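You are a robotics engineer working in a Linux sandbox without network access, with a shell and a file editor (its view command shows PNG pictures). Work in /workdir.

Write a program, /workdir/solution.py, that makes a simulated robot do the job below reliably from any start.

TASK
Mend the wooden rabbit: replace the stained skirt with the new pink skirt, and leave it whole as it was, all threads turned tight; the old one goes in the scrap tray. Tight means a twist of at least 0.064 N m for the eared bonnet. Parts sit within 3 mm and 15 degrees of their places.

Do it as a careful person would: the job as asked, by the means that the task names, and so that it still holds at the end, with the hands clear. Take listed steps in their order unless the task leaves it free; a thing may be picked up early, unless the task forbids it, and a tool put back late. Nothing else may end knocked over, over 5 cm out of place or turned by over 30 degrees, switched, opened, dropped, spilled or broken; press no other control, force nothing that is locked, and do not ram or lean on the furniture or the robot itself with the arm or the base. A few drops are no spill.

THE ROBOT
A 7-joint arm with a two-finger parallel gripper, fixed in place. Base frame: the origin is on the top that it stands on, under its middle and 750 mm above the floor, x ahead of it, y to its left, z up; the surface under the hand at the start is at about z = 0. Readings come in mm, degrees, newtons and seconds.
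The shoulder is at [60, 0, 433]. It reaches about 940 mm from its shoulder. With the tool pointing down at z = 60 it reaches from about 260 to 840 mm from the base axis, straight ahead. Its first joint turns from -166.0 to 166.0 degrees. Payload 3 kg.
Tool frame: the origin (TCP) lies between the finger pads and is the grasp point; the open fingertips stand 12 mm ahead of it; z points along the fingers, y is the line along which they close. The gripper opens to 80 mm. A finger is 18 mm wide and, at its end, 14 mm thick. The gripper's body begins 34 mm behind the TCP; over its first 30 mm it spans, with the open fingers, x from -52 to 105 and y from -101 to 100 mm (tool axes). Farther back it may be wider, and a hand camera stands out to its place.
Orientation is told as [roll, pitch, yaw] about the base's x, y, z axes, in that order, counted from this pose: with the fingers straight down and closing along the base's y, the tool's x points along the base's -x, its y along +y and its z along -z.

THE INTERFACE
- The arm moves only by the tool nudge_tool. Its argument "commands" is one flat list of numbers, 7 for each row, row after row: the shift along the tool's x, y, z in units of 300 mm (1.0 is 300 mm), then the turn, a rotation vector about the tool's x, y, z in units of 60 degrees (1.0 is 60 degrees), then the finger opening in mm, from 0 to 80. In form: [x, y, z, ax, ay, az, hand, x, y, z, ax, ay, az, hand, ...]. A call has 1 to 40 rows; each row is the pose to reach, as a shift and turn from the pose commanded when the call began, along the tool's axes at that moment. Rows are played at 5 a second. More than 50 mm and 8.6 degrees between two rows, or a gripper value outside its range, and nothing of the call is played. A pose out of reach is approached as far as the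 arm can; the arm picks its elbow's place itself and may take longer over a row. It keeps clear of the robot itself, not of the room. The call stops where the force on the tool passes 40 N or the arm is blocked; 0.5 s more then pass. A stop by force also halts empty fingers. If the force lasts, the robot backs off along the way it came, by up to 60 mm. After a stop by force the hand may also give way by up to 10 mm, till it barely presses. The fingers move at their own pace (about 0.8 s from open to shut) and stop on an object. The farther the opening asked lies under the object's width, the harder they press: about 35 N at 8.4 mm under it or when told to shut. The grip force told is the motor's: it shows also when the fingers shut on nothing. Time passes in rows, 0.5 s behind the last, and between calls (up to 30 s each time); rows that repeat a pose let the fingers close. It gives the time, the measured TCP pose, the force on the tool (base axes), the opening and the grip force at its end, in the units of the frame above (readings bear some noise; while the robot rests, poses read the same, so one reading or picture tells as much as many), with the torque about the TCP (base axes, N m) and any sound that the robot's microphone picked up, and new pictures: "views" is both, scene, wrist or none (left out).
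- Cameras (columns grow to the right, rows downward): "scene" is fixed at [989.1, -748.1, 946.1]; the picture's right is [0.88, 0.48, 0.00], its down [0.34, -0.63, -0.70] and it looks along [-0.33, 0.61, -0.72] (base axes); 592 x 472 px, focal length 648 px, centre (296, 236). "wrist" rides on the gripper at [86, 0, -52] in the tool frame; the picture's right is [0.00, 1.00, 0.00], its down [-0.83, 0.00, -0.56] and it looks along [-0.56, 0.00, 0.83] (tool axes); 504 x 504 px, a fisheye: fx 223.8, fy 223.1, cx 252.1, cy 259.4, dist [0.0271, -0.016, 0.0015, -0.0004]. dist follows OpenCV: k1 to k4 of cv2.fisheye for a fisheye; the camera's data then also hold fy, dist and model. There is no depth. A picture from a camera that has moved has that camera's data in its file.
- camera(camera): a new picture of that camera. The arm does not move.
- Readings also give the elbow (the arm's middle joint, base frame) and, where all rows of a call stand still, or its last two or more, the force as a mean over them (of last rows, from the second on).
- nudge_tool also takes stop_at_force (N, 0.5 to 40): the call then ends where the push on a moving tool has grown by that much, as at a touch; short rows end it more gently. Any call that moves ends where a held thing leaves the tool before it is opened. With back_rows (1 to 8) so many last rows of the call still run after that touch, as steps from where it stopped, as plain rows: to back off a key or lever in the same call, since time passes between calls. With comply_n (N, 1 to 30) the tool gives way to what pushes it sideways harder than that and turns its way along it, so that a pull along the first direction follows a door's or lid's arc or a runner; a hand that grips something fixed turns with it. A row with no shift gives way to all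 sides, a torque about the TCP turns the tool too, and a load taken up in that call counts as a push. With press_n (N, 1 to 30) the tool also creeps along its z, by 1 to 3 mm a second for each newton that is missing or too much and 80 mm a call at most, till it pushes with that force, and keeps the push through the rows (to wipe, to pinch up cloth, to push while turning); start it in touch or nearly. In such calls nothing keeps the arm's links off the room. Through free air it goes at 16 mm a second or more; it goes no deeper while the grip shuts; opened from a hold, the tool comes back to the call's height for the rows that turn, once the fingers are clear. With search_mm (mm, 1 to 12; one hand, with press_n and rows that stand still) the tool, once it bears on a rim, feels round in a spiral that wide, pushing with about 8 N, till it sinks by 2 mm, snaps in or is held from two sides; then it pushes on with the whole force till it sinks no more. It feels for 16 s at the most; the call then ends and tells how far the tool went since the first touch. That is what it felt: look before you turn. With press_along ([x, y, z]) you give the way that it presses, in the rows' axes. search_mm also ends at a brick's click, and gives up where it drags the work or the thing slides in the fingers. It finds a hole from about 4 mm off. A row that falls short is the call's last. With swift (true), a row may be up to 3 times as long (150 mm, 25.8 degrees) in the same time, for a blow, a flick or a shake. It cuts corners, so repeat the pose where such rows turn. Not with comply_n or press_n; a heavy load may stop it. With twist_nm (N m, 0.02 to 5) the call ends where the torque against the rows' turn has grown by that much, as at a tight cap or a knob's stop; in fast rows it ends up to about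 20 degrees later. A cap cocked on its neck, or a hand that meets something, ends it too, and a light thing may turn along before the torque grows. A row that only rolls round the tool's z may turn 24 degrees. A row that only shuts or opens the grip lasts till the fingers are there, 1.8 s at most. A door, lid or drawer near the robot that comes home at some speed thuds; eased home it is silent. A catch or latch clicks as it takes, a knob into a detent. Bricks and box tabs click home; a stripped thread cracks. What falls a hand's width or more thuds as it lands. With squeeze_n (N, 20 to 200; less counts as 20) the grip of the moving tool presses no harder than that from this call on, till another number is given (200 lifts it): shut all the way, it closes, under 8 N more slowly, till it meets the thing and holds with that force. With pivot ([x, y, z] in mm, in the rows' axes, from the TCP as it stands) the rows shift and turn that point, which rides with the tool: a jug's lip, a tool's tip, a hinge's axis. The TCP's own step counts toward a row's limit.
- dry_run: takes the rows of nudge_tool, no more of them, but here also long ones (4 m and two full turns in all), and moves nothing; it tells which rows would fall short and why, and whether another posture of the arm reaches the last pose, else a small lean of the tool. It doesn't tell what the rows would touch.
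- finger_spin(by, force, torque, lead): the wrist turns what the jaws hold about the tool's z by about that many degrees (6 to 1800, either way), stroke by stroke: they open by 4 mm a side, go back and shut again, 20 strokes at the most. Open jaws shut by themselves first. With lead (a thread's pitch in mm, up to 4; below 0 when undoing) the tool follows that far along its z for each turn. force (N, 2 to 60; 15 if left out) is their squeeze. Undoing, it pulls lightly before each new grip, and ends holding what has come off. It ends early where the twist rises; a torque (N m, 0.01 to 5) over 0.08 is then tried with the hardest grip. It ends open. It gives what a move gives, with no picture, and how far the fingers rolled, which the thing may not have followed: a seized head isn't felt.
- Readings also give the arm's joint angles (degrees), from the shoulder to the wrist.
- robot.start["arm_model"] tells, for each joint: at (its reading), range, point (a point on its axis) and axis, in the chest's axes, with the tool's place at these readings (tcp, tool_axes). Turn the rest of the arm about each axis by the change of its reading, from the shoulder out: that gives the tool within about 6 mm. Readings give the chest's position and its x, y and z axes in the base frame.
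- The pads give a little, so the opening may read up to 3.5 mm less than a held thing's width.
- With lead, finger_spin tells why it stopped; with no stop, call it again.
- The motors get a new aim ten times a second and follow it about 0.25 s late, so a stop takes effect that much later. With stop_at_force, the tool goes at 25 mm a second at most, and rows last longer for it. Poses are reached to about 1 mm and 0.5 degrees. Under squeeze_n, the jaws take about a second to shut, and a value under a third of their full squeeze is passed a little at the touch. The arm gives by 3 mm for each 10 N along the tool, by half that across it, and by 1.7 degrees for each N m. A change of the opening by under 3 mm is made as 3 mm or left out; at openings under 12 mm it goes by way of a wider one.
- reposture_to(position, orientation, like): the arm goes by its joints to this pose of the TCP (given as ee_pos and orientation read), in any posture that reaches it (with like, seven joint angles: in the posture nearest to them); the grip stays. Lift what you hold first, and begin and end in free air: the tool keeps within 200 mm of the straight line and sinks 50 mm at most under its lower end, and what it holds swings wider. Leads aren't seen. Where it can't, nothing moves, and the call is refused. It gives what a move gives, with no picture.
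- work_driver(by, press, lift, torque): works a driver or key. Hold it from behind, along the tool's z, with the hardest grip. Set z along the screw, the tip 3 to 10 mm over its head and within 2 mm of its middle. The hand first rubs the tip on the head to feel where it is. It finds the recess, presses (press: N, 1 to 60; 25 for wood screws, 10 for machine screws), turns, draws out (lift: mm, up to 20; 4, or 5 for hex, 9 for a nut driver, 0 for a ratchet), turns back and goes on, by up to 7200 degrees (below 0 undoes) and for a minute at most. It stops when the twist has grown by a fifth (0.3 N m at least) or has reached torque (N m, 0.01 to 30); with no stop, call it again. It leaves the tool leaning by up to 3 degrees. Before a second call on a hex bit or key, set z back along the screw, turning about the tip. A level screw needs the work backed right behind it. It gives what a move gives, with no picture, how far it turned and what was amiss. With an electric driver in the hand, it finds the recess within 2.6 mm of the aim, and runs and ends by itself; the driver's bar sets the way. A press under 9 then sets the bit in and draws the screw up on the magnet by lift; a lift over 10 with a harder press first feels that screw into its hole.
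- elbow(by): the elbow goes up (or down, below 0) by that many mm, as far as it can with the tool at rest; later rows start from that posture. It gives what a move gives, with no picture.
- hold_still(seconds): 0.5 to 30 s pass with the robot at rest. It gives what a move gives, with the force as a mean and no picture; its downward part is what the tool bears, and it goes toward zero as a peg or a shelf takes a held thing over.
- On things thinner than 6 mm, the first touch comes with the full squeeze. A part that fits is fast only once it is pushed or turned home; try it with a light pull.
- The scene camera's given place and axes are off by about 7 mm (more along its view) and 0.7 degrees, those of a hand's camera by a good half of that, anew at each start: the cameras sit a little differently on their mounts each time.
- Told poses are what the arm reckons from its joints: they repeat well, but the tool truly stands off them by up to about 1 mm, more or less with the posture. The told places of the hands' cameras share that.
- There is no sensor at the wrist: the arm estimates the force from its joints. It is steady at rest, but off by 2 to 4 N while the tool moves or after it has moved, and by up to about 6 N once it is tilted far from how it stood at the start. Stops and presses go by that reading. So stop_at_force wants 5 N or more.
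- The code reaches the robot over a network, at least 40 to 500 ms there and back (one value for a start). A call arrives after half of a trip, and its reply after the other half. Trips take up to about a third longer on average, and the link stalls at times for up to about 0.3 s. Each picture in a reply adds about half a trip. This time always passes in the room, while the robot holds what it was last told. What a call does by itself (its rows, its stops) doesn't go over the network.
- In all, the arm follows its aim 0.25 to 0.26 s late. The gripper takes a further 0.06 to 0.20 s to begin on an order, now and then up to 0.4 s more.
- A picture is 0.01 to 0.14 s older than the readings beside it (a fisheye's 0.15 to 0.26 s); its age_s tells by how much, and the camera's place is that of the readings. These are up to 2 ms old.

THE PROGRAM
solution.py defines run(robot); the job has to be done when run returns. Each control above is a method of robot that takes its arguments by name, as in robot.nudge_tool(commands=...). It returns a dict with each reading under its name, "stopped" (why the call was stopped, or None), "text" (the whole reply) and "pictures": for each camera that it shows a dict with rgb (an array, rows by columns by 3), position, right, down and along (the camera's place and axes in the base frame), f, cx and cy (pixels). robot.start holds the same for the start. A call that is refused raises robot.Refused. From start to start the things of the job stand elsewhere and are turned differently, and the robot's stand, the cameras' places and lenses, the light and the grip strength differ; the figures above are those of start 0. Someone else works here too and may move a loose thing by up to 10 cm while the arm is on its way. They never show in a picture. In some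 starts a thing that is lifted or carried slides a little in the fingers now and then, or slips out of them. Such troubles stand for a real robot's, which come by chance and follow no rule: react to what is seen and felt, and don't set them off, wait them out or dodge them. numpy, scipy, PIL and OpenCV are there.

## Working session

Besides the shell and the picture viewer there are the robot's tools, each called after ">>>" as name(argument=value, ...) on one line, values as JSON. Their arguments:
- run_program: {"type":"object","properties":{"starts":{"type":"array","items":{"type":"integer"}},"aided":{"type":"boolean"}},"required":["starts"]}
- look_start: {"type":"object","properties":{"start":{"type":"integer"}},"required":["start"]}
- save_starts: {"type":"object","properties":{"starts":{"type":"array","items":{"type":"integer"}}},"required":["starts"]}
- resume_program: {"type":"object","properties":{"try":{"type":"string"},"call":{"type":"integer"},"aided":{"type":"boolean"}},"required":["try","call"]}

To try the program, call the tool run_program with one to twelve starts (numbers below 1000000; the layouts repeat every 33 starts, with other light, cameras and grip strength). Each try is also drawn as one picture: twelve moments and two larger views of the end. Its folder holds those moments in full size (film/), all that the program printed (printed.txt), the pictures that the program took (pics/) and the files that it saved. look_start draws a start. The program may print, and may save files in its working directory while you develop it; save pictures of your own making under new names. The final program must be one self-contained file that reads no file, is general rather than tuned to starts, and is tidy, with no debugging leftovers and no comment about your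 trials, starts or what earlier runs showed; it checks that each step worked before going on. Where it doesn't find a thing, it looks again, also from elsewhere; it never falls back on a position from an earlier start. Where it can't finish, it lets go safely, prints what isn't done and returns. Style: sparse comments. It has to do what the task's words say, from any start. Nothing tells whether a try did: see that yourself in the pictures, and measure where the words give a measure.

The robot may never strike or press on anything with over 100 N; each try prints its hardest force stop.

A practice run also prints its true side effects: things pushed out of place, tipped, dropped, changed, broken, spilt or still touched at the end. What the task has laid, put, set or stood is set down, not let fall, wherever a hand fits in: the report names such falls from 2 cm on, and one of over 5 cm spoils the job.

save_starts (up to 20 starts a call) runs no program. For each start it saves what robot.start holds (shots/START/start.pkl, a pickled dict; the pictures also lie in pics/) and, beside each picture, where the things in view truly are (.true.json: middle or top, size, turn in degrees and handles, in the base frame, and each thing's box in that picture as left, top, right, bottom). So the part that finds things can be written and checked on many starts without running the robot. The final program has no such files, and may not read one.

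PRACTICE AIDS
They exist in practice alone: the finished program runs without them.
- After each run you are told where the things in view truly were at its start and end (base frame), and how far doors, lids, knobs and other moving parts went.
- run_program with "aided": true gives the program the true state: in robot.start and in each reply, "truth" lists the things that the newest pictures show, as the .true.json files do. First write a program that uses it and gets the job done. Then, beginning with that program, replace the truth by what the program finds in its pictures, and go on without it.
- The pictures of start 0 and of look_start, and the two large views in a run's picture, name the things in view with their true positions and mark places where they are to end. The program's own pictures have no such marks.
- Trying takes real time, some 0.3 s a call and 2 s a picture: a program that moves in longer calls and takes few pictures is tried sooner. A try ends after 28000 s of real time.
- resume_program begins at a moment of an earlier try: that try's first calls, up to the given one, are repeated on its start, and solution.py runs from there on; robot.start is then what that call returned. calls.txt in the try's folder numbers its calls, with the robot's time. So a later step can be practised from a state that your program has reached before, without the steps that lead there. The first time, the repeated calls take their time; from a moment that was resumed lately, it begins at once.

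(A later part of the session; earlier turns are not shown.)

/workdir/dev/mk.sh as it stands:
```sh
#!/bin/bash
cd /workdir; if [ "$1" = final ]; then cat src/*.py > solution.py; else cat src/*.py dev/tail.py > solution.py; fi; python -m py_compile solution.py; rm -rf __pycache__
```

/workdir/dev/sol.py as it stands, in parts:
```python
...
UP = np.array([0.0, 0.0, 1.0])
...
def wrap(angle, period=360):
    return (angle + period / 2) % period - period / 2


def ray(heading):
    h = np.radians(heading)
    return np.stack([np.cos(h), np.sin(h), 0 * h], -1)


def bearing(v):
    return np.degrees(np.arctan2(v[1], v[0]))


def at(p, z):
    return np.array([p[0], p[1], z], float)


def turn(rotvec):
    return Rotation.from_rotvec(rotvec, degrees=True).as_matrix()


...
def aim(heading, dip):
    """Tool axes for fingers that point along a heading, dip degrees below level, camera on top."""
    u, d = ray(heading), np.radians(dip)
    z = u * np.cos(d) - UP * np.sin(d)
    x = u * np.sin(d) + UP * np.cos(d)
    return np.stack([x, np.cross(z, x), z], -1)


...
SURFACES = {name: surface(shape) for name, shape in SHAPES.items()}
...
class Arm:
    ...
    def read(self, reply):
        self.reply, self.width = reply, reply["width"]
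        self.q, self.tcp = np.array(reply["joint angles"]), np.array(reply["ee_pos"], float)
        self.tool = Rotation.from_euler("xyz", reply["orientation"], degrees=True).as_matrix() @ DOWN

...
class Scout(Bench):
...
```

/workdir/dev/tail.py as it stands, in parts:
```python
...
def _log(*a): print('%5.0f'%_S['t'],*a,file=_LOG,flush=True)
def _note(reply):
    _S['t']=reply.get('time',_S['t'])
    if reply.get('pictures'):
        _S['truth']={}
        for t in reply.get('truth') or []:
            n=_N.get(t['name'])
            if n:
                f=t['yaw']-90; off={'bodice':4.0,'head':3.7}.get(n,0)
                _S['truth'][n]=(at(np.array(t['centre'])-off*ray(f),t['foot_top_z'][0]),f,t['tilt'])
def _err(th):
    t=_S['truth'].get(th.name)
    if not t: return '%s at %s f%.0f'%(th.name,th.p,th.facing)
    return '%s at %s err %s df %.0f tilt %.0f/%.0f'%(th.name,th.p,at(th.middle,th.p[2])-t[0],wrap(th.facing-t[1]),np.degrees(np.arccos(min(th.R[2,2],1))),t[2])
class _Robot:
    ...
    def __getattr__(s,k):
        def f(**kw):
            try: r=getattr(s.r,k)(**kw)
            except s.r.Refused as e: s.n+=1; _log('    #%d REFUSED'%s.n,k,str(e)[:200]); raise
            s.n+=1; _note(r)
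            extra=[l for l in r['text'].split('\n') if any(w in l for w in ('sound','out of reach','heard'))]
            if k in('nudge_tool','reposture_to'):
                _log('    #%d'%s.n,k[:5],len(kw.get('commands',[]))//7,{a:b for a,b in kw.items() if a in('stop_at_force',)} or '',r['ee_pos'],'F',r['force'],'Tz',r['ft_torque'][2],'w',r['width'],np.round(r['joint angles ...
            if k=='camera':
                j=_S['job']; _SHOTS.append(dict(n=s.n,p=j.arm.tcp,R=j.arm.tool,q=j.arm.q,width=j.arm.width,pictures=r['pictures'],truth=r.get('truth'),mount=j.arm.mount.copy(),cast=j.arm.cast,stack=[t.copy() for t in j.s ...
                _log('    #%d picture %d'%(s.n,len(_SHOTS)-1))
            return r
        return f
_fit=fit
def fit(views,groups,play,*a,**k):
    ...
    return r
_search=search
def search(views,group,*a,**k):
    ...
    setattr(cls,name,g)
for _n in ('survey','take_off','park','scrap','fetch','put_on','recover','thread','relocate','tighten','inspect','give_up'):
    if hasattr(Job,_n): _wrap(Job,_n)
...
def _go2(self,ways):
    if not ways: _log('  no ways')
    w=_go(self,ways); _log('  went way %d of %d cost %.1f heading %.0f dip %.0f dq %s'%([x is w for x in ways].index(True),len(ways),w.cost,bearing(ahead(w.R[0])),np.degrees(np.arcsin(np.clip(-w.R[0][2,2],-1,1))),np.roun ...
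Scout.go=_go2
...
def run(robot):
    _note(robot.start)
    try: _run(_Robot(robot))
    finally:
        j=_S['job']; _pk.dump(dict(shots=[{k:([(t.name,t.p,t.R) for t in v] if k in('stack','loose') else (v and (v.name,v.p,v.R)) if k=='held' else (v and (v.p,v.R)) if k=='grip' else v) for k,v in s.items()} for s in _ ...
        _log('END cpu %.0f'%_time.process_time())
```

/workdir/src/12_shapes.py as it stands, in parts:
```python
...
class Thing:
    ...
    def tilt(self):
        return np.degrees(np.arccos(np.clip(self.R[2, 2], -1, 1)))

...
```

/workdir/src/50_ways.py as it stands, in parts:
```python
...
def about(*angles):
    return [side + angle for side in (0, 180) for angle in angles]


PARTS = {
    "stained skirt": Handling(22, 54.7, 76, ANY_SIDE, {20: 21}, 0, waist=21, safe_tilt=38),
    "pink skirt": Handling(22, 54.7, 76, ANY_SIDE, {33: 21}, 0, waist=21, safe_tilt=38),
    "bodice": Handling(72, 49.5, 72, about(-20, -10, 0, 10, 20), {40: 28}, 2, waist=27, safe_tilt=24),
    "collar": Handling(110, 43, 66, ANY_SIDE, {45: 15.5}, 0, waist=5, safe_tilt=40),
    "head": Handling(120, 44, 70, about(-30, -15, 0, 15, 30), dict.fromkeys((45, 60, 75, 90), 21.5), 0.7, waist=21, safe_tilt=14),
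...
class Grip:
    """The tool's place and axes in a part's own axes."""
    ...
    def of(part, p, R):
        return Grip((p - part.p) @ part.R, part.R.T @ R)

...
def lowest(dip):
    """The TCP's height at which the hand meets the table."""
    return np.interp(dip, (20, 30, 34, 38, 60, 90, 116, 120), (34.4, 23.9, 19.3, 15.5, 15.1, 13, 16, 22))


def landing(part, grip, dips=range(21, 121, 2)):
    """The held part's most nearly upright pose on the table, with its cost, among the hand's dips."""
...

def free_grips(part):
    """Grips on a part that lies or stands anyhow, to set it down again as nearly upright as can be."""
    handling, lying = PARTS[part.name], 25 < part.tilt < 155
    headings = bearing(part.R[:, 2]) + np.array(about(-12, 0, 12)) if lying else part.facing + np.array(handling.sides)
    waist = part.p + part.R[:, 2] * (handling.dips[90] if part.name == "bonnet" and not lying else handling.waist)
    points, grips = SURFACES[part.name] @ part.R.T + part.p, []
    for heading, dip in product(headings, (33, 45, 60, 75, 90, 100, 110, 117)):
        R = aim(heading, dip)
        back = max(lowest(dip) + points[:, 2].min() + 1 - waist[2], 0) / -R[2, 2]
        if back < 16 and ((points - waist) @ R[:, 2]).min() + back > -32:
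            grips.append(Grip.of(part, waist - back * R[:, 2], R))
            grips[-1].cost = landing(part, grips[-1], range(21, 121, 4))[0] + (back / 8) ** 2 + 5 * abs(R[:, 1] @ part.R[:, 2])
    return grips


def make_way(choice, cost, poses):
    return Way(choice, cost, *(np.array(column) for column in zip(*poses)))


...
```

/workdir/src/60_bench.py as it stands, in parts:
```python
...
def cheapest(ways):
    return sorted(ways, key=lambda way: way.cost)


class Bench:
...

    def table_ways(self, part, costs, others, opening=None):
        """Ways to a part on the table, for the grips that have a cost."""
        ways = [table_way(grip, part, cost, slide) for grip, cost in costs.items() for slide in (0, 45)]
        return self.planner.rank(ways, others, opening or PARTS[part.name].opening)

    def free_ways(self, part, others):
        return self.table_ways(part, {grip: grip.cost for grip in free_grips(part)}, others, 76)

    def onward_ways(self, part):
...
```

```bash
cd /workdir; python - <<'EOF'
def sub(f,a,b,n=1):
    s=open(f).read(); assert a in s,(f,a); open(f,'w').write(s.replace(a,b,n))
f='src/50_ways.py'
s=open(f).read()
a=s.index('def free_grips'); b=s.index('def make_way')
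s=s[:a]+'''def free_grips(part, cramped):
    """Grips on a part that lies or stands anyhow, to set it down again as nearly upright as can be.

    In a cramped place it is taken with the fingertips, with the hand rolled, or a skirt by its band."""
    handling, lying = PARTS[part.name], 25 < part.tilt < 155
    headings = bearing(part.R[:, 2]) + np.array(about(-12, 0, 12)) if lying else part.facing + np.array(handling.sides)
    waists = [handling.dips[90] if part.name == "bonnet" and not lying else handling.waist] + [44] * (cramped and "skirt" in part.name)
    extras = [(6, 0), (6, -12), (6, 12)] if cramped else [(0, 0)]
    points, grips = SURFACES[part.name] @ part.R.T + part.p, []
    for heading, dip, waist, (back, roll) in product(headings, (33, 45, 55, 65, 78, 90, 100, 110, 117), waists, extras):
        R, p = aim(heading, dip) @ turn(roll * UP), part.p + part.R[:, 2] * waist
        back = max(back, (lowest(dip) + abs(roll) / 1.5 + points[:, 2].min() + 1 - p[2]) / -R[2, 2])
        if back < 16 and ((points - p) @ R[:, 2]).min() + back > -32:
            grips.append(Grip.of(part, p - back * R[:, 2], R))
            grips[-1].cost = landing(part, grips[-1], range(21, 121, 4))[0] + (back / 8) ** 2 + 5 * abs(R[:, 1] @ part.R[:, 2])
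    return grips


'''+s[b:]
open(f,'w').write(s)
f='src/60_bench.py'
sub(f,'''    def table_ways(self, part, costs, others, opening=None):''','''    def table_ways(self, part, costs, others, opening=None):''')
sub(f,'''opening or PARTS[part.name].opening)

    def free_ways(self, part, others):
        return self.table_ways(part, {grip: grip.cost for grip in free_grips(part)}, others, 76)
''','''opening or PARTS[part.name].opening, limit=50 + len(ways) // 30)

    def free_ways(self, part, others):
        ways = []
        for cramped in (False, True):
            if not ways or ways[0].cost > 10:
                ways = cheapest(ways + self.table_ways(part, {grip: grip.cost for grip in free_grips(part, cramped)}, others, 76))
        return ways
''')
EOF
cd dev; python p6.py 15 8 30
```

```text
15 |bonn 5.8/6.9 |head 1.7/8.5 |coll 0.8/4.3 |bodi 1.7/5.3 | st 1.3( 142,20) tray 3.5( 165,55) |pink - free 8.0(-109,65) regrip10.6(-135,65) |bodi 4.2 |coll 2.1 |head 5.8 |bonn 7.8 19s
 8 |bonn 5.8/5.0 |head 1.8/6.5 |coll 0.7/3.9 |bodi 1.9/4.4 | st 1.0( 119,20) tray 3.4(-120,55) |pink - free 2.8( 135,90) regrip13.4(  90,89) |bodi 4.5 |coll 3.2 |head 4.8 |bonn 7.8 13s
30 |bonn 6.9/8.1 |head 2.6/5.9 |coll 0.8/4.3 |bodi 2.5/5.4 | st 0.9( 140,20) tray 3.3( 120,55) |pink - free 3.6(  90,80) regrip 9.2(-165,81) |bodi 4.7 |coll 1.9 |head 4.5 |bonn 9.1 11s
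```

```bash
cd /workdir; python - <<'EOF'
s=open('dev/tail.py').read()
a=s.index('_fit=fit'); b=s.index('_search=search')
s=s[:a]+'''_match=Scout.match
def _match2(self,views,group,play,*a,**k):
    sc,tr=_match(self,views,group,play,*a,**k)
    _log('  match%d %.2f mv %s'%(len(views),sc,tr[0].p-group[0].p),_err(tr[0])); return sc,tr
Scout.match=_match2
'''+s[b:]
s=s.replace("('survey','take_off','park','scrap','fetch','put_on','recover','thread','relocate','tighten','inspect','give_up')","('survey','take_off','park','scrap','fetch','put_on','recover','thread','find','lying','seated','tighten','inspect','give_up')")
s=s.replace("""_S['truth'][n]=(at(np.array(t['centre'])-off*ray(f),t['foot_top_z'][0]),f,t['tilt'])""","""_S['truth'][n]=(at(np.array(t['centre'])-off*ray(f)*(t['tilt']<15),t['foot_top_z'][0]),f,t['tilt'],np.array(t['centre']))""")
s=s.replace("""    return '%s at %s err %s df %.0f tilt %.0f/%.0f'%(th.name,th.p,at(th.middle,th.p[2])-t[0],wrap(th.facing-t[1]),np.degrees(np.arccos(min(th.R[2,2],1))),t[2])""",
"""    return '%s at %s err %s f %.0f df %.0f tilt %.0f/%.0f'%(th.name,np.round(th.p).astype(int),at(th.middle,th.p[2])-t[0] if t[2]<15 else th.middle-t[3],t[1],wrap(th.facing-t[1]),th.tilt,t[2])""")
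s=s.replace("_log('    #%d REFUSED'%s.n,k,str(e)[:200])","_log('    #%d REFUSED'%s.n,k,str(e)[:200],np.round(_S['job'].arm.q),np.round(kw.get('like',0)))")
s=s.replace("(r['stopped'] or '')[:90]","(r['stopped'] or '').replace('the force on the tool changed','FSTOP|').split('|')[0][:70]")
s=s.replace("{a:b for a,b in kw.items() if a in('stop_at_force',)} or ''","'f%d'%kw['stop_at_force'] if 'stop_at_force' in kw else ''")
s=s.replace("room=(j.room.grid,j.room.heights,j.room.bare)","room=(j.room.grid,j.room.heights,j.room.inland>0)")
s=s.replace("np.degrees(np.arcsin(np.clip(-w.R[0][2,2],-1,1)))","np.degrees(np.arctan2(-w.R[0][2,2],w.R[0][2,0]))")
open('dev/tail.py','w').write(s)
EOF
cat > dev/ev.sh <<'EOF'
#!/bin/bash
# ev.sh run...: the events of runs
for r in "$@"; do echo "== $r"; grep -v "^ *[0-9]* *#[0-9]* \(nudge\|repos\|picture\)" /workdir/runs/$r/log.txt | grep "TROUBLE\|REFUSED\|FIND\|GIVE\|END\|INSPECT\|DROP" | sed 's/  */ /g' | cut -c1-170; done
EOF
cat > dev/lg.sh <<'EOF'
#!/bin/bash
# lg.sh run t0 t1 [all]: the log between two times
awk -v a=$2 -v b=$3 '$1>=a && $1<=b' /workdir/runs/$1/log.txt | if [ -z "$4" ]; then grep -v "^ *[0-9]* *#[0-9]* \(nudge\|repos\|picture\)"; else cat; fi | sed 's/  */ /g; s/\[ /[/g; s/ \]/]/g' | cut -c1-170
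EOF
chmod +x dev/*.sh; dev/mk.sh
```

```text
(no output)
```

>>> run_program(starts=[0,2,3,6], aided=true)

```text
start 0: the program crashed; ended at 323 s after 186 calls; force stops 0; side effects: bunny hat is still touched; picture: runs/024_start0/film.png
truly, at the start (base frame, mm): rabbit stand middle [641.0, -31.0, 86.0], turned 39.0 degrees; pink skirt middle [700.0, -213.0, 25.0], turned 13.0 degrees; blue bodice middle [644.0, -34.0, 91.0], turned 39.0 degrees; ruff collar middle [641.0, -31.0, 115.0], turned 39.0 degrees; wooden rabbit head middle [644.0, -34.0, 140.0], turned 39.0 degrees; eared bonnet middle [641.0, -31.0, 194.0], turned 39.0 degrees; stained skirt middle [641.0, -31.0, 47.0], turned 39.0 degrees; scrap tray top [660.0, 125.0, 4.0], turned 90.0 degrees; doll ear middle [269.0, -163.0, 224.0], turned to 0.1 degrees (shut -60.0, open 60.0); ball of yarn middle [379.0, 67.0, 104.0], turned -70.0 degrees; ball of yarn middle [448.0, 1.0, 49.0], turned -83.0 degrees; ball of yarn middle [337.0, -14.0, 53.0], turned 110.0 degrees; doll ear middle [195.0, -161.0, 224.0], turned to 0.1 degrees (shut -60.0, open 60.0); wicker basket middle [390.0, 70.0, 43.0], turned -82.0 degrees; far doll arm middle [297.0, -209.0, 67.0], turned to 0.0 degrees (shut -40.0, open 170.0); ball of yarn middle [427.0, 153.0, 55.0], turned 99.0 degrees
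truly, at the end (base frame, mm): rabbit stand middle [642.0, -34.0, 86.0], turned 39.0 degrees; pink skirt middle [700.0, -213.0, 25.0], turned 13.0 degrees; blue bodice middle [645.0, -36.0, 91.0], turned 39.0 degrees; ruff collar middle [643.0, -34.0, 115.0], turned 39.0 degrees; wooden rabbit head middle [645.0, -36.0, 140.0], turned 39.0 degrees; eared bonnet middle [639.0, -409.0, 34.0], turned -90.0 degrees; stained skirt middle [643.0, -34.0, 47.0], turned 39.0 degrees; scrap tray top [660.0, 125.0, 4.0], turned 90.0 degrees; glass-head pin middle [377.0, -467.0, 30.0], turned -90.0 degrees; glass-head pin middle [371.0, -477.0, 30.0], turned -90.0 degrees; glass-head pin middle [366.0, -478.0, 33.0], turned -90.0 degrees; glass-head pin middle [367.0, -484.0, 35.0], turned -90.0 degrees; glass-head pin middle [368.0, -487.0, 28.0], turned -90.0 degrees; glass-head pin middle [366.0, -488.0, 37.0], turned -90.0 degrees; bead-head pin middle [366.0, -494.0, 37.0], turned -90.0 degrees; framed magnet board middle [405.0, -571.0, 64.0], turned -90.0 degrees
truly, parts that move: doll ear turns from -60 (shut) to 60 (open) degrees: 0.1 at the start, 0.1 to 0.1 on the way, 0.1 at the end; doll ear turns from -60 (shut) to 60 (open) degrees: 0.1 at the start, 0.1 to 0.1 on the way, 0.1 at the end; far doll arm turns from -40 (shut) to 170 (open) degrees: 0 at the start, 0 to 0 on the way, 0 at the end; doll ear turns from -60 (shut) to 60 (open) degrees: 0.1 at the start, 0.1 to 0.1 on the way, 0.1 at the end; doll leg turns from -12 (shut) to 85 (open) degrees: -0.1 at the start, -0.1 to -0.1 on the way, -0.1 at the end
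the bonnet is still on its thread; trying again
the bonnet is still on its thread; trying again
the stand is not where it was; trying again
the bonnet is still on its thread; trying again
the bonnet is still on its thread; trying again
Traceback (most recent call last):
  File "solution.py", line 1766, in run
    try: _run(_Robot(robot))
         ~~~~^^^^^^^^^^^^^^^
  File "solution.py", line 1698, in run
    job.work()
    ~~~~~~~~^^
  File "solution.py", line 1377, in work
    while self.step():
          ~~~~~~~~~^^
  File "solution.py", line 1401, in step
    self.park()
    ~~~~~~~~~^^
  File "solution.py", line 1750, in g
    try: return f(self,*a,**k)
                ~^^^^^^^^^^^^^
  File "solution.py", line 1512, in park
    self.lost += [part] * (pose.tilt > 5)
                 ~~~~~~~^~~~~~~~~~~~~~~~~
TypeError: can't multiply sequence by non-int of type 'numpy.bool'

start 2: the program crashed; ended at 499 s after 317 calls; force stops 0; side effects: bunny hat is still touched; picture: runs/024_start2/film.png
truly, at the start (base frame, mm): rabbit stand middle [666.0, -167.0, 86.0], turned 70.0 degrees; pink skirt middle [732.0, -22.0, 25.0], turned 62.0 degrees; blue bodice middle [670.0, -168.0, 91.0], turned 70.0 degrees; ruff collar middle [666.0, -167.0, 115.0], turned 70.0 degrees; wooden rabbit head middle [670.0, -168.0, 140.0], turned 70.0 degrees; eared bonnet middle [666.0, -167.0, 194.0], turned 70.0 degrees; stained skirt middle [666.0, -167.0, 47.0], turned 70.0 degrees; scrap tray top [660.0, 125.0, 4.0], turned 90.0 degrees; doll ear middle [269.0, -163.0, 224.0], turned to 0.1 degrees (shut -60.0, open 60.0); doll ear middle [195.0, -161.0, 224.0], turned to 0.1 degrees (shut -60.0, open 60.0); far doll arm middle [297.0, -209.0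, 67.0], turned to 0.0 degrees (shut -40.0, open 170.0); ball of yarn middle [379.0, 67.0, 104.0], turned -70.0 degrees; felt rabbit doll middle [230.0, -211.0, 106.0], turned -90.0 degrees; ball of yarn middle [337.0, -14.0, 53.0], turned 110.0 degrees; ball of yarn middle [448.0, 1.0, 49.0], turned -83.0 degrees; doll skirt middle [227.0, -235.0, 50.0], its own corners [[177.0, -216.0, 6.0], [168.0, -348.0, 36.0], [268.0, -344.0, 33.0], [278.0, -169.0, 11.0]], 49% lying open
truly, at the end (base frame, mm): rabbit stand middle [662.0, -167.0, 86.0], turned 76.0 degrees; pink skirt middle [732.0, -22.0, 25.0], turned 62.0 degrees; blue bodice middle [666.0, -167.0, 91.0], turned 76.0 degrees; ruff collar middle [662.0, -167.0, 115.0], turned 76.0 degrees; wooden rabbit head middle [666.0, -167.0, 140.0], turned 76.0 degrees; eared bonnet middle [718.0, -342.0, 33.0], turned 150.0 degrees; stained skirt middle [662.0, -167.0, 47.0], turned 76.0 degrees; scrap tray top [660.0, 125.0, 4.0], turned 90.0 degrees; pink ribbon roll middle [351.0, -336.0, 19.0], turned -90.0 degrees; lace roll middle [335.0, -299.0, 18.0], turned -90.0 degrees; framed magnet board middle [405.0, -571.0, 64.0], turned -90.0 degrees; pincushion middle [339.0, -466.0, 17.0], turned -90.0 degrees; grey ribbon roll middle [310.0, -285.0, 20.0], turned -90.0 degrees; ball of yarn middle [448.0, 1.0, 49.0], turned -83.0 degrees; far doll arm middle [297.0, -209.0, 67.0], turned to 0.0 degrees (shut -40.0, open 170.0)
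truly, parts that move: doll ear turns from -60 (shut) to 60 (open) degrees: 0.1 at the start, 0.1 to 0.1 on the way, 0.1 at the end; doll ear turns from -60 (shut) to 60 (open) degrees: 0.1 at the start, 0.1 to 0.1 on the way, 0.1 at the end; far doll arm turns from -40 (shut) to 170 (open) degrees: 0 at the start, 0 to 0 on the way, 0 at the end; doll ear turns from -60 (shut) to 60 (open) degrees: 0.1 at the start, 0.1 to 0.1 on the way, 0.1 at the end
the fingers missed the bonnet; trying again
the fingers missed the bonnet; trying again
the fingers missed the bonnet; trying again
the fingers missed the bonnet; trying again
the fingers missed the bonnet; trying again
the fingers missed the bonnet; trying again
the fingers missed the bonnet; trying again
the fingers missed the bonnet; trying again
the fingers missed the bonnet; trying again
the fingers missed the bonnet; trying again
the fingers missed the bonnet; trying again
the stand is not where it was; trying again
the bonnet is still on its thread; trying again
the bonnet is still on its thread; trying again
Traceback (most recent call last):
  File "solution.py", line 1766, in run
    try: _run(_Robot(robot))
         ~~~~^^^^^^^^^^^^^^^
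  File "solution.py", line 1698, in run
    job.work()
    ~~~~~~~~^^
  File "solution.py", line 1377, in work
    while self.step():
          ~~~~~~~~~^^
  File "solution.py", line 1401, in step
    self.park()
    ~~~~~~~~~^^
  File "solution.py", line 1750, in g
    try: return f(self,*a,**k)
                ~^^^^^^^^^^^^^
  File "solution.py", line 1512, in park
    self.lost += [part] * (pose.tilt > 5)
                 ~~~~~~~^~~~~~~~~~~~~~~~~
TypeError: can't multiply sequence by non-int of type 'numpy.bool'

start 3: the program crashed; ended at 157 s after 73 calls; force stops 0; side effects: bunny hat is still touched; picture: runs/024_start3/film.png
truly, at the start (base frame, mm): rabbit stand middle [633.0, -61.0, 86.0], turned 106.0 degrees; pink skirt middle [608.0, -181.0, 25.0], turned -51.0 degrees; blue bodice middle [637.0, -60.0, 91.0], turned 106.0 degrees; ruff collar middle [633.0, -61.0, 115.0], turned 106.0 degrees; wooden rabbit head middle [637.0, -60.0, 140.0], turned 106.0 degrees; eared bonnet middle [633.0, -61.0, 194.0], turned 106.0 degrees; stained skirt middle [633.0, -61.0, 47.0], turned 106.0 degrees; scrap tray top [660.0, 125.0, 4.0], turned 90.0 degrees; ball of yarn middle [379.0, 67.0, 104.0], turned -70.0 degrees; ball of yarn middle [427.0, 153.0, 55.0], turned 99.0 degrees; ball of yarn middle [320.0, 137.0, 48.0], turned -94.0 degrees; wicker basket middle [390.0, 70.0, 43.0], turned -82.0 degrees; ball of yarn middle [337.0, -14.0, 53.0], turned 110.0 degrees; ball of yarn middle [448.0, 1.0, 49.0], turned -83.0 degrees
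truly, at the end (base frame, mm): rabbit stand middle [634.0, -61.0, 86.0], turned 107.0 degrees; pink skirt middle [608.0, -181.0, 25.0], turned -51.0 degrees; blue bodice middle [638.0, -60.0, 91.0], turned 107.0 degrees; ruff collar middle [634.0, -61.0, 115.0], turned 107.0 degrees; wooden rabbit head middle [638.0, -60.0, 140.0], turned 107.0 degrees; eared bonnet middle [621.0, -460.0, 33.0], turned 45.0 degrees; stained skirt middle [634.0, -61.0, 47.0], turned 107.0 degrees; scrap tray top [660.0, 125.0, 4.0], turned 90.0 degrees; framed magnet board middle [405.0, -571.0, 64.0], turned -90.0 degrees; glass chess rook middle [360.0, -566.0, 25.0], turned -90.0 degrees; pincushion middle [339.0, -466.0, 17.0], turned -90.0 degrees; pencil pot middle [490.0, -715.0, 45.0], turned -90.0 degrees; pink ribbon roll middle [351.0, -336.0, 19.0], turned -90.0 degrees; lace roll middle [335.0, -299.0, 18.0], turned -90.0 degrees; grey ribbon roll middle [310.0, -285.0, 20.0], turned -90.0 degrees; doll leg middle [261.0, -364.0, 21.0], turned to -0.1 degrees (shut -12.0, open 85.0)
truly, parts that move: doll ear turns from -60 (shut) to 60 (open) degrees: 0.1 at the start, 0.1 to 0.1 on the way, 0.1 at the end; doll ear turns from -60 (shut) to 60 (open) degrees: 0.1 at the start, 0.1 to 0.1 on the way, 0.1 at the end; far doll arm turns from -40 (shut) to 170 (open) degrees: 0 at the start, 0 to 0 on the way, 0 at the end; doll ear turns from -60 (shut) to 60 (open) degrees: 0.1 at the start, 0.1 to 0.1 on the way, 0.1 at the end; doll leg turns from -12 (shut) to 85 (open) degrees: -0.1 at the start, -0.1 to -0.1 on the way, -0.1 at the end
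Traceback (most recent call last):
  File "solution.py", line 1766, in run
    try: _run(_Robot(robot))
         ~~~~^^^^^^^^^^^^^^^
  File "solution.py", line 1698, in run
    job.work()
    ~~~~~~~~^^
  File "solution.py", line 1377, in work
    while self.step():
          ~~~~~~~~~^^
  File "solution.py", line 1401, in step
    self.park()
    ~~~~~~~~~^^
  File "solution.py", line 1750, in g
    try: return f(self,*a,**k)
                ~^^^^^^^^^^^^^
  File "solution.py", line 1512, in park
    self.lost += [part] * (pose.tilt > 5)
                 ~~~~~~~^~~~~~~~~~~~~~~~~
TypeError: can't multiply sequence by non-int of type 'numpy.bool'

start 6: the program crashed; ended at 328 s after 161 calls; force stops 0; side effects: bunny hat is still touched; picture: runs/024_start6/film.png
truly, at the start (base frame, mm): rabbit stand middle [627.0, -32.0, 86.0], turned 82.0 degrees; pink skirt middle [664.0, -219.0, 25.0], turned -88.0 degrees; blue bodice middle [631.0, -32.0, 91.0], turned 82.0 degrees; ruff collar middle [627.0, -32.0, 115.0], turned 82.0 degrees; wooden rabbit head middle [631.0, -32.0, 140.0], turned 82.0 degrees; eared bonnet middle [627.0, -32.0, 194.0], turned 82.0 degrees; stained skirt middle [627.0, -32.0, 47.0], turned 82.0 degrees; scrap tray top [660.0, 125.0, 4.0], turned 90.0 degrees; ball of yarn middle [427.0, 153.0, 55.0], turned 99.0 degrees; ball of yarn middle [379.0, 67.0, 104.0], turned -70.0 degrees; ball of yarn middle [320.0, 137.0, 48.0], turned -94.0 degrees; wicker basket middle [390.0, 70.0, 43.0], turned -82.0 degrees; ball of yarn middle [448.0, 1.0, 49.0], turned -83.0 degrees; ball of yarn middle [337.0, -14.0, 53.0], turned 110.0 degrees; scrap tray middle [660.0, 125.0, 11.0], turned 90.0 degrees
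truly, at the end (base frame, mm): rabbit stand middle [629.0, -32.0, 86.0], turned 83.0 degrees; pink skirt middle [664.0, -219.0, 25.0], turned -88.0 degrees; blue bodice middle [633.0, -32.0, 91.0], turned 83.0 degrees; ruff collar middle [629.0, -32.0, 115.0], turned 83.0 degrees; wooden rabbit head middle [633.0, -32.0, 140.0], turned 83.0 degrees; eared bonnet middle [567.0, 163.0, 33.0], turned -180.0 degrees; stained skirt middle [629.0, -32.0, 47.0], turned 83.0 degrees; scrap tray top [660.0, 125.0, 4.0], turned 90.0 degrees; scrap tray middle [660.0, 125.0, 11.0], turned 90.0 degrees; ball of yarn middle [427.0, 153.0, 55.0], turned 99.0 degrees; wicker basket middle [390.0, 70.0, 43.0], turned -82.0 degrees; ball of yarn middle [448.0, 1.0, 49.0], turned -83.0 degrees; ball of yarn middle [380.0, 67.0, 104.0], turned -70.0 degrees; ball of yarn middle [337.0, -14.0, 53.0], turned 110.0 degrees
truly, parts that move: doll ear turns from -60 (shut) to 60 (open) degrees: 0.1 at the start, 0.1 to 0.1 on the way, 0.1 at the end; doll ear turns from -60 (shut) to 60 (open) degrees: 0.1 at the start, 0.1 to 0.1 on the way, 0.1 at the end; doll ear turns from -60 (shut) to 60 (open) degrees: 0.1 at the start, 0.1 to 0.1 on the way, 0.1 at the end; far doll arm turns from -40 (shut) to 170 (open) degrees: 0 at the start, 0 to 0 on the way, 0 at the end
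the bonnet is still on its thread; trying again
the bonnet is still on its thread; trying again
the bonnet is still on its thread; trying again
the bonnet is still on its thread; trying again
Traceback (most recent call last):
  File "solution.py", line 1766, in run
    try: _run(_Robot(robot))
         ~~~~^^^^^^^^^^^^^^^
  File "solution.py", line 1698, in run
    job.work()
    ~~~~~~~~^^
  File "solution.py", line 1377, in work
    while self.step():
          ~~~~~~~~~^^
  File "solution.py", line 1401, in step
    self.park()
    ~~~~~~~~~^^
  File "solution.py", line 1750, in g
    try: return f(self,*a,**k)
                ~^^^^^^^^^^^^^
  File "solution.py", line 1512, in park
    self.lost += [part] * (pose.tilt > 5)
                 ~~~~~~~^~~~~~~~~~~~~~~~~
TypeError: can't multiply sequence by non-int of type 'numpy.bool'
```

```bash
cd /workdir; sed -i 's/return np.degrees(np.arccos(np.clip(self.R\[2, 2\], -1, 1)))/return float(np.degrees(np.arccos(np.clip(self.R[2, 2], -1, 1))))/' src/12_shapes.py; J='s/\[-*[0-9]* -*[0-9]* -*[0-9]* -*[0-9]* -*[0-9]* -*[0-9]* \(-*[0-9]*\)\]/j\1/'; dev/lg.sh 024_start0 108 200 all | sed "$J" | grep -v picture| head -60; echo; dev/lg.sh 024_start2 30 85 all | sed "$J" | grep -v picture
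```

```text
 108 #51 nudge 1 [641.2, -30.7, 196.3] F [-0.5, -1.0, 1.2] Tz 0.06 w 50.0 j-122 
 110 #52 nudge 10 [641.4, -30.9, 196.8] F [0.6, -1.8, 1.2] Tz 0.08 w 50.0 j40 
 112 #53 nudge 1 [641.6, -30.8, 196.9] F [0.6, -1.0, 1.9] Tz 0.12 w 5.8 j40 
 117 #54 nudge 24 [641.3, -30.4, 197.4] F [-3.6, -0.7, 6.1] Tz 0.17 w 5.8 j-122 
 119 #55 nudge 1 [641.0, -30.4, 197.6] F [-1.0, -1.3, 0.1] Tz 0.15 w 50.3 j-122 
 122 #56 nudge 10 [641.7, -30.6, 196.0] F [-0.9, -0.6, 0.7] Tz 0.04 w 50.3 j39 
 123 #57 nudge 1 [642.0, -31.2, 198.6] F [-0.4, -0.8, 6.6] Tz -0.14 w 5.8 j39 
 128 #58 nudge 24 [641.7, -30.4, 199.3] F [-5.3, 0.0, 11.7] Tz -0.02 w 5.8 j-122 
 130 #59 nudge 1 [641.3, -30.2, 199.2] F [-0.2, -1.6, 0.9] Tz -0.06 w 50.0 j-122 
 133 #60 nudge 10 [641.4, -31.2, 195.7] F [-0.8, -1.5, 0.5] Tz 0.23 w 50.0 j39 
 135 #61 nudge 1 [641.7, -31.1, 198.1] F [-1.0, -1.5, 5.3] Tz 0.16 w 5.8 j39 
 138 #62 nudge 16 [641.9, -30.8, 198.1] F [-2.1, 0.4, 9.1] Tz -0.1 w 5.8 j-2 
 143 #63 nudge 20 [641.9, -30.1, 197.9] F [-1.0, -0.9, 7.7] Tz -0.04 w 5.8 j-50 
 144 #64 nudge 1 [641.9, -30.1, 197.9] F [-1.0, -0.8, 7.9] Tz -0.06 w 5.8 j-50 
 146 #65 nudge 7 f7 [641.0, -31.1, 198.2] F [-2.3, -2.6, 0.5] Tz 0.08 w 5.8 j-50 stopped in row 5: FSTOP
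 147 #66 nudge 10 f5 [640.8, -31.2, 198.2] F [0.1, -2.6, 0.5] Tz 0.11 w 5.8 j-50 stopped in row 2: FSTOP
 149 #69 nudge 3 [641.6, -30.0, 199.9] F [0.3, -2.0, -8.3] Tz 0.1 w 5.8 j-50 
 149 TROUBLE in take_off Trouble('the bonnet is still on its thread')
 149 RECOVER cpu 21
 153 #71 nudge 1 [641.1, -29.9, 200.5] F [-1.2, -1.4, 0.8] Tz 0.11 w 66.0 j-50 
 154 #72 nudge 3 f9 [641.5, -30.3, 216.8] F [-1.3, -1.5, 0.8] Tz -0.08 w 66.0 j-51 
 154 TAKE_OFF bonnet cpu 21
 156 #73 repos 0 [673.5, 21.1, 216.7] F [-0.9, -1.6, 1.7] Tz -0.04 w 66.0 j-44 
 156 went way 10 of 23 cost 0.7 heading -122 dip 90 dq j0
 157 #74 nudge 1 [673.4, 20.9, 216.8] F [-0.9, -1.7, 1.8] Tz -0.04 w 50.0 j-44 
 158 match1 1.09 mv [-0.4 -0.8 0.] stand at [641 -32 0] err [0.1 -0.6 0.] f -52 df -1 tilt 0/0
 159 #77 nudge 1 [673.3, 18.7, 217.7] F [0.1, -0.9, 2.3] Tz -0.09 w 50.0 j-44 
 162 #78 nudge 12 f7 [641.1, -32.2, 217.2] F [0.0, -1.3, 1.0] Tz 0.2 w 50.0 j-49 
 163 match1 1.13 mv [1.1 1.5 0.] stand at [642 -30 0] err [1.2 0.9 0.] f -52 df -2 tilt 0/0
 165 #81 nudge 1 [641.4, -30.8, 217.1] F [-1.0, -0.5, 0.7] Tz 0.21 w 50.0 j-47 
 166 #82 nudge 3 f7 [641.9, -30.9, 203.3] F [0.1, -0.9, 1.3] Tz 0.0 w 50.0 j-46 
 167 #83 nudge 1 [642.4, -29.3, 203.3] F [0.3, -1.1, 1.1] Tz -0.03 w 50.0 j-46 
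 169 #84 nudge 1 [642.3, -29.4, 202.4] F [0.5, -1.2, 0.6] Tz 0.01 w 5.8 j-47 
 173 #85 nudge 18 [642.3, -29.9, 203.0] F [-2.9, 0.5, -0.6] Tz -0.29 w 5.8 j-92 
 174 #86 nudge 1 [642.0, -29.9, 203.0] F [-2.7, 0.3, -2.0] Tz -0.25 w 5.8 j-92 
 176 #87 nudge 7 f7 [642.1, -30.1, 217.6] F [-0.8, -0.7, -7.9] Tz -0.21 w 5.8 j-93 
 177 match1 1.31 mv [0.8 -1.6 -0.] stand at [643 -32 15] err [1. 0.3 -0.5] f -52 df -2 tilt 0/0
 177 match1 0.00 mv [-0.2 0.8 0.] stand at [642 -29 0] err [-0. 2.7 -15.] f -52 df -2 tilt 0/0
 180 #90 nudge 7 [642.3, -29.9, 203.8] F [-1.3, -2.1, -6.9] Tz 0.12 w 5.8 j-92 
 180 TROUBLE in take_off Trouble('the bonnet is still on its thread')
 180 RECOVER cpu 22
 183 #92 nudge 1 [642.2, -29.7, 204.4] F [0.4, -0.8, 0.9] Tz 0.05 w 65.6 j-92 
 184 #93 nudge 3 f9 [642.1, -29.4, 218.2] F [-0.4, -0.6, 1.7] Tz 0.02 w 65.6 j-93 
 184 TAKE_OFF bonnet cpu 22
 186 #94 repos 0 [625.8, 26.6, 216.7] F [-1.0, -1.3, 0.8] Tz 0.0 w 65.6 j-88 
 186 went way 1 of 17 cost 0.5 heading -74 dip 90 dq j-1
 188 #95 nudge 1 [626.4, 27.9, 216.8] F [-1.2, -1.7, 1.6] Tz 0.04 w 49.6 j-88 
 189 match1 0.00 mv [1.3 -2.1 0.] stand at [644 -32 0] err [0.5 -0.2 0.] f -52 df -2 tilt 0/0
 189 TROUBLE in take_off Trouble('the stand is not where it was')
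 189 RECOVER cpu 22
 192 #99 nudge 1 [626.4, 27.9, 216.7] F [-1.1, -1.7, 1.6] Tz 0.05 w 65.6 j-88 
 192 FIND stand cpu 22
 194 #100 repos 0 [650.1, 11.9, 297.2] F [0.2, -0.8, 1.5] Tz -0.04 w 65.6 j-78 
 195 #101 repos 0 [630.0, -50.9, 375.6] F [-0.5, -1.6, 1.0] Tz -0.17 w 65.6 j-64 
 195 went way 0 of 690 cost -4.0 heading -120 dip 90 dq j0
 199 #104 repos 0 [599.7, -9.0, 605.5] F [0.5, -1.1, 0.7] Tz -0.07 w 65.6 j11 

 30 search 0.43 stand at [663 -170 0] err [-3. -3. 0.] f -20 df 0 tilt 0/0
 30 search 0.54 pink skirt at [727 -28 0] err [-5. -6. 0.] f -28 df 28 tilt 0/0
 30 search 0.67 tray at [660.1 124. 0.] f90
 30 TAKE_OFF bonnet cpu 19
 50 #24 repos 0 [722.0, -63.4, 274.1] F [0.0, -1.9, -0.3] Tz -0.1 w 80.0 j-60 
 52 #25 repos 0 [685.8, -111.8, 216.8] F [1.1, -0.5, 0.0] Tz -0.01 w 80.0 j-68 
 52 went way 0 of 23 cost 0.8 heading -110 dip 90 dq j0
 53 #26 nudge 1 [685.2, -111.9, 217.5] F [1.0, -0.6, 0.1] Tz -0.04 w 49.9 j-68 
 54 match1 1.55 mv [0.8 1.5 0.] stand at [666 -166 0] err [-0. 0.5 0.] f -20 df 0 tilt 0/0
 55 #29 nudge 1 [685.4, -110.6, 217.4] F [1.1, -1.1, 0.1] Tz -0.03 w 49.9 j-68 
 58 #30 nudge 12 f7 [665.8, -166.5, 216.8] F [1.0, -1.4, -1.2] Tz -0.05 w 49.9 j-74 
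 60 match1 1.47 mv [-0.1 -0.2 0.] stand at [666 -167 0] err [-0.1 0.3 0.] f -20 df -0 tilt 0/0
 61 #33 nudge 1 [665.9, -166.3, 216.8] F [1.1, -1.5, -1.2] Tz -0.04 w 49.9 j-74 
 62 #34 nudge 4 f7 [666.0, -166.6, 200.2] F [0.2, -1.3, 0.3] Tz 0.0 w 49.9 j-73 
 63 #35 nudge 1 [666.0, -166.7, 200.4] F [0.4, -1.1, 0.3] Tz 0.0 w 49.9 j-73 
 65 #36 nudge 1 [666.2, -166.9, 200.4] F [1.8, -2.3, 0.2] Tz 0.05 w 6.1 j-73 
 68 #37 nudge 14 [666.0, -167.1, 200.7] F [-2.1, -2.4, 3.9] Tz -0.08 w 6.1 j-163 
 70 #38 nudge 1 [666.0, -167.0, 200.6] F [0.1, -2.2, 0.0] Tz -0.08 w 49.9 j-163 
 72 #39 nudge 10 [665.9, -167.0, 199.8] F [-1.4, -0.5, -0.2] Tz -0.09 w 49.9 j-3 
 74 #40 nudge 1 [665.7, -167.1, 199.1] F [-1.2, -0.4, 0.1] Tz -0.09 w 6.1 j-2 
 79 #41 nudge 24 [666.3, -167.1, 199.8] F [2.1, -1.7, 4.0] Tz -0.13 w 6.1 j-164 
 81 #42 nudge 1 [666.3, -167.0, 199.3] F [0.1, -0.4, 0.3] Tz -0.15 w 49.6 j-164 
 84 #43 nudge 10 [665.9, -166.7, 198.4] F [-1.0, -1.2, 0.1] Tz -0.1 w 49.6 j-3 
 85 #44 nudge 1 [665.5, -167.1, 198.2] F [-0.6, -0.8, 0.2] Tz -0.12 w 6.1 j-3 
```

```bash
cd /workdir; wc -l src/*.py dev/tail.py; cat dev/mk.sh; cat src/20_arm.py
```

```text
   55 src/00_head.py
  102 src/10_kin.py
  120 src/12_shapes.py
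   83 src/15_view.py
  204 src/17_fit.py
  129 src/20_arm.py
   95 src/30_room.py
  109 src/40_plan.py
  123 src/50_ways.py
  140 src/60_bench.py
  197 src/70_look.py
  344 src/80_job.py
   68 dev/tail.py
 1769 total
#!/bin/bash
cd /workdir; if [ "$1" = final ]; then cat src/*.py > solution.py; else cat src/*.py dev/tail.py > solution.py; fi; python -m py_compile solution.py; rm -rf __pycache__


# ---------------------------------------------------------------- moving the arm

class Slip(Trouble):
    """The held part has left the fingers."""


class Arm:
    """Keeps the commanded pose (p, R) apart from the measured one (tcp, tool).

    An opening under `least` means that the held part is gone."""

    def __init__(self, robot):
        self.robot, self.kin = robot, Kinematics(robot.start)
        self.opening, self.least, self.mount = 80, -1, np.zeros(6)
        self.cast = colour_cast(robot.start["pictures"]["wrist"])
        self.read(robot.start)
        self.sync()

    def read(self, reply):
        self.reply, self.width = reply, reply["width"]
        self.q, self.tcp = np.array(reply["joint angles"]), np.array(reply["ee_pos"], float)
        self.tool = Rotation.from_euler("xyz", reply["orientation"], degrees=True).as_matrix() @ DOWN

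    def sync(self):
        self.p, self.R = self.tcp, self.tool

    def rows(self, poses):
        rows = [[*self.R.T @ (p - self.p) / 300, *rotvec(self.R.T @ R) / 60, self.opening] for p, R in poses]
        return np.ravel(rows).tolist()

    def follow(self, poses, **options):
        """Plays the poses; tells whether a touch ended them."""
        for i in range(0, len(poses), 40):
            chunk = poses[i:i + 40]
            self.read(self.robot.nudge_tool(commands=self.rows(chunk), **options))
            try:
                self.check()
            except Trouble as trouble:
                self.sync()
                if "stop_at_force" in options and self.reply["stopped"] and not isinstance(trouble, Slip):
                    return True
                raise
            self.p, self.R = chunk[-1]
        return False

    def line(self, p, R, step, angle, pivot=np.zeros(3)):
        """Poses up to (p, R) along which the pivot, given in the tool's axes, moves straight."""
        begin, spin = self.p + self.R @ pivot, rotvec(R @ self.R.T)
        shift = p + R @ pivot - begin
        count = int(np.ceil(max(np.linalg.norm(shift) / step, np.linalg.norm(spin) / angle, 1)))
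        turns = [turn(spin * i / count) @ self.R for i in range(1, count + 1)]
        return [(begin + shift * i / count - Q @ pivot, Q) for i, Q in enumerate(turns, 1)]

    def move(self, p, R=None, step=30, **options):
        return self.follow(self.line(p, self.R if R is None else R, step, 7), **options)

    def feel(self, p, R=None, step=5, force=6, **options):
        """A guarded move; tells whether it met something."""
        return self.move(p, R, step, stop_at_force=force, **options)

    def reach(self, p, R=None, force=7, **options):
        """A guarded move that has to get there. The force reading is noisy, so a stop counts only if it repeats."""
        for attempt in range(5):
            before = self.tcp
            if not self.feel(p, R, force=force, **options):
                return
            if attempt and np.linalg.norm(self.tcp - before) < 1.5:
                break
        raise Trouble("something is in the hand's way")

    def lower(self, p, slack=4):
        """Goes down until something bears, which should be within `slack` of p."""
        self.reach(p + (slack + 2) * UP)
        for _ in range(6):
            before = self.tcp[2]
            if not self.feel(p - (slack + 1) * UP, step=1.5, force=5):
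                raise Trouble("the part found nothing to stand on")
            if self.tcp[2] < p[2] + 2 or before - self.tcp[2] < 0.5:
                break
        if self.tcp[2] > p[2] + slack:
            raise Trouble("the part would not go down")

    def settle(self):
        """Takes out what the arm lags behind its command."""
        p, R = self.p, self.R
        self.move(2 * p - self.tcp, R @ self.tool.T @ R)
        self.p, self.R = p, R

    def roll(self, angle, lift=0, pitch=0, rate=8):
        """Turns about the upright, lifted at once by `lift` and rising as on a thread."""
        angles = np.linspace(0, angle, int(np.ceil(abs(angle) / rate)) + 1)
        self.follow([(self.p + (lift + pitch * a / 360) * UP, turn(a * UP) @ self.R) for a in angles])

    def fingers(self, opening, squeeze=200):
        self.opening = opening
        self.follow([(self.p, self.R)], squeeze_n=squeeze)

    def reposture(self, q, longest=70):
        """Goes to a posture by the joints, in steps short enough to keep to the straight way between them."""
        begin, count = self.q, int(np.abs(q - self.q)[:6].max() // longest) + 1
        for i in range(1, count + 1):
            like = begin + (q - begin) * i / count
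            p, R = (value[0] for value in self.kin.forward(like[None])[:2])
            orientation = Rotation.from_matrix(R @ DOWN).as_euler("xyz", degrees=True)
            try:
                self.read(self.robot.reposture_to(position=p.tolist(), orientation=orientation.tolist(), like=like.tolist()))
            except self.robot.Refused:
                if longest < 25:
                    raise
                return self.reposture(q, longest / 2)
            self.sync()
            self.check()

    def check(self):
        stopped = self.reply["stopped"]
        if "held thing" in (stopped or "") or self.width < self.least:
            raise Slip("the part slipped in the fingers")
        if stopped or "out of reach" in self.reply["text"]:
            raise Trouble(stopped or "a pose was out of reach")

    def wait(self, seconds=0.5):
        self.read(self.robot.hold_still(seconds=seconds))

    def look(self):
        self.wait()
        self.check()
        return View(self.robot.camera(camera="wrist")["pictures"]["wrist"], self.cast, self.mount, self.width)
```

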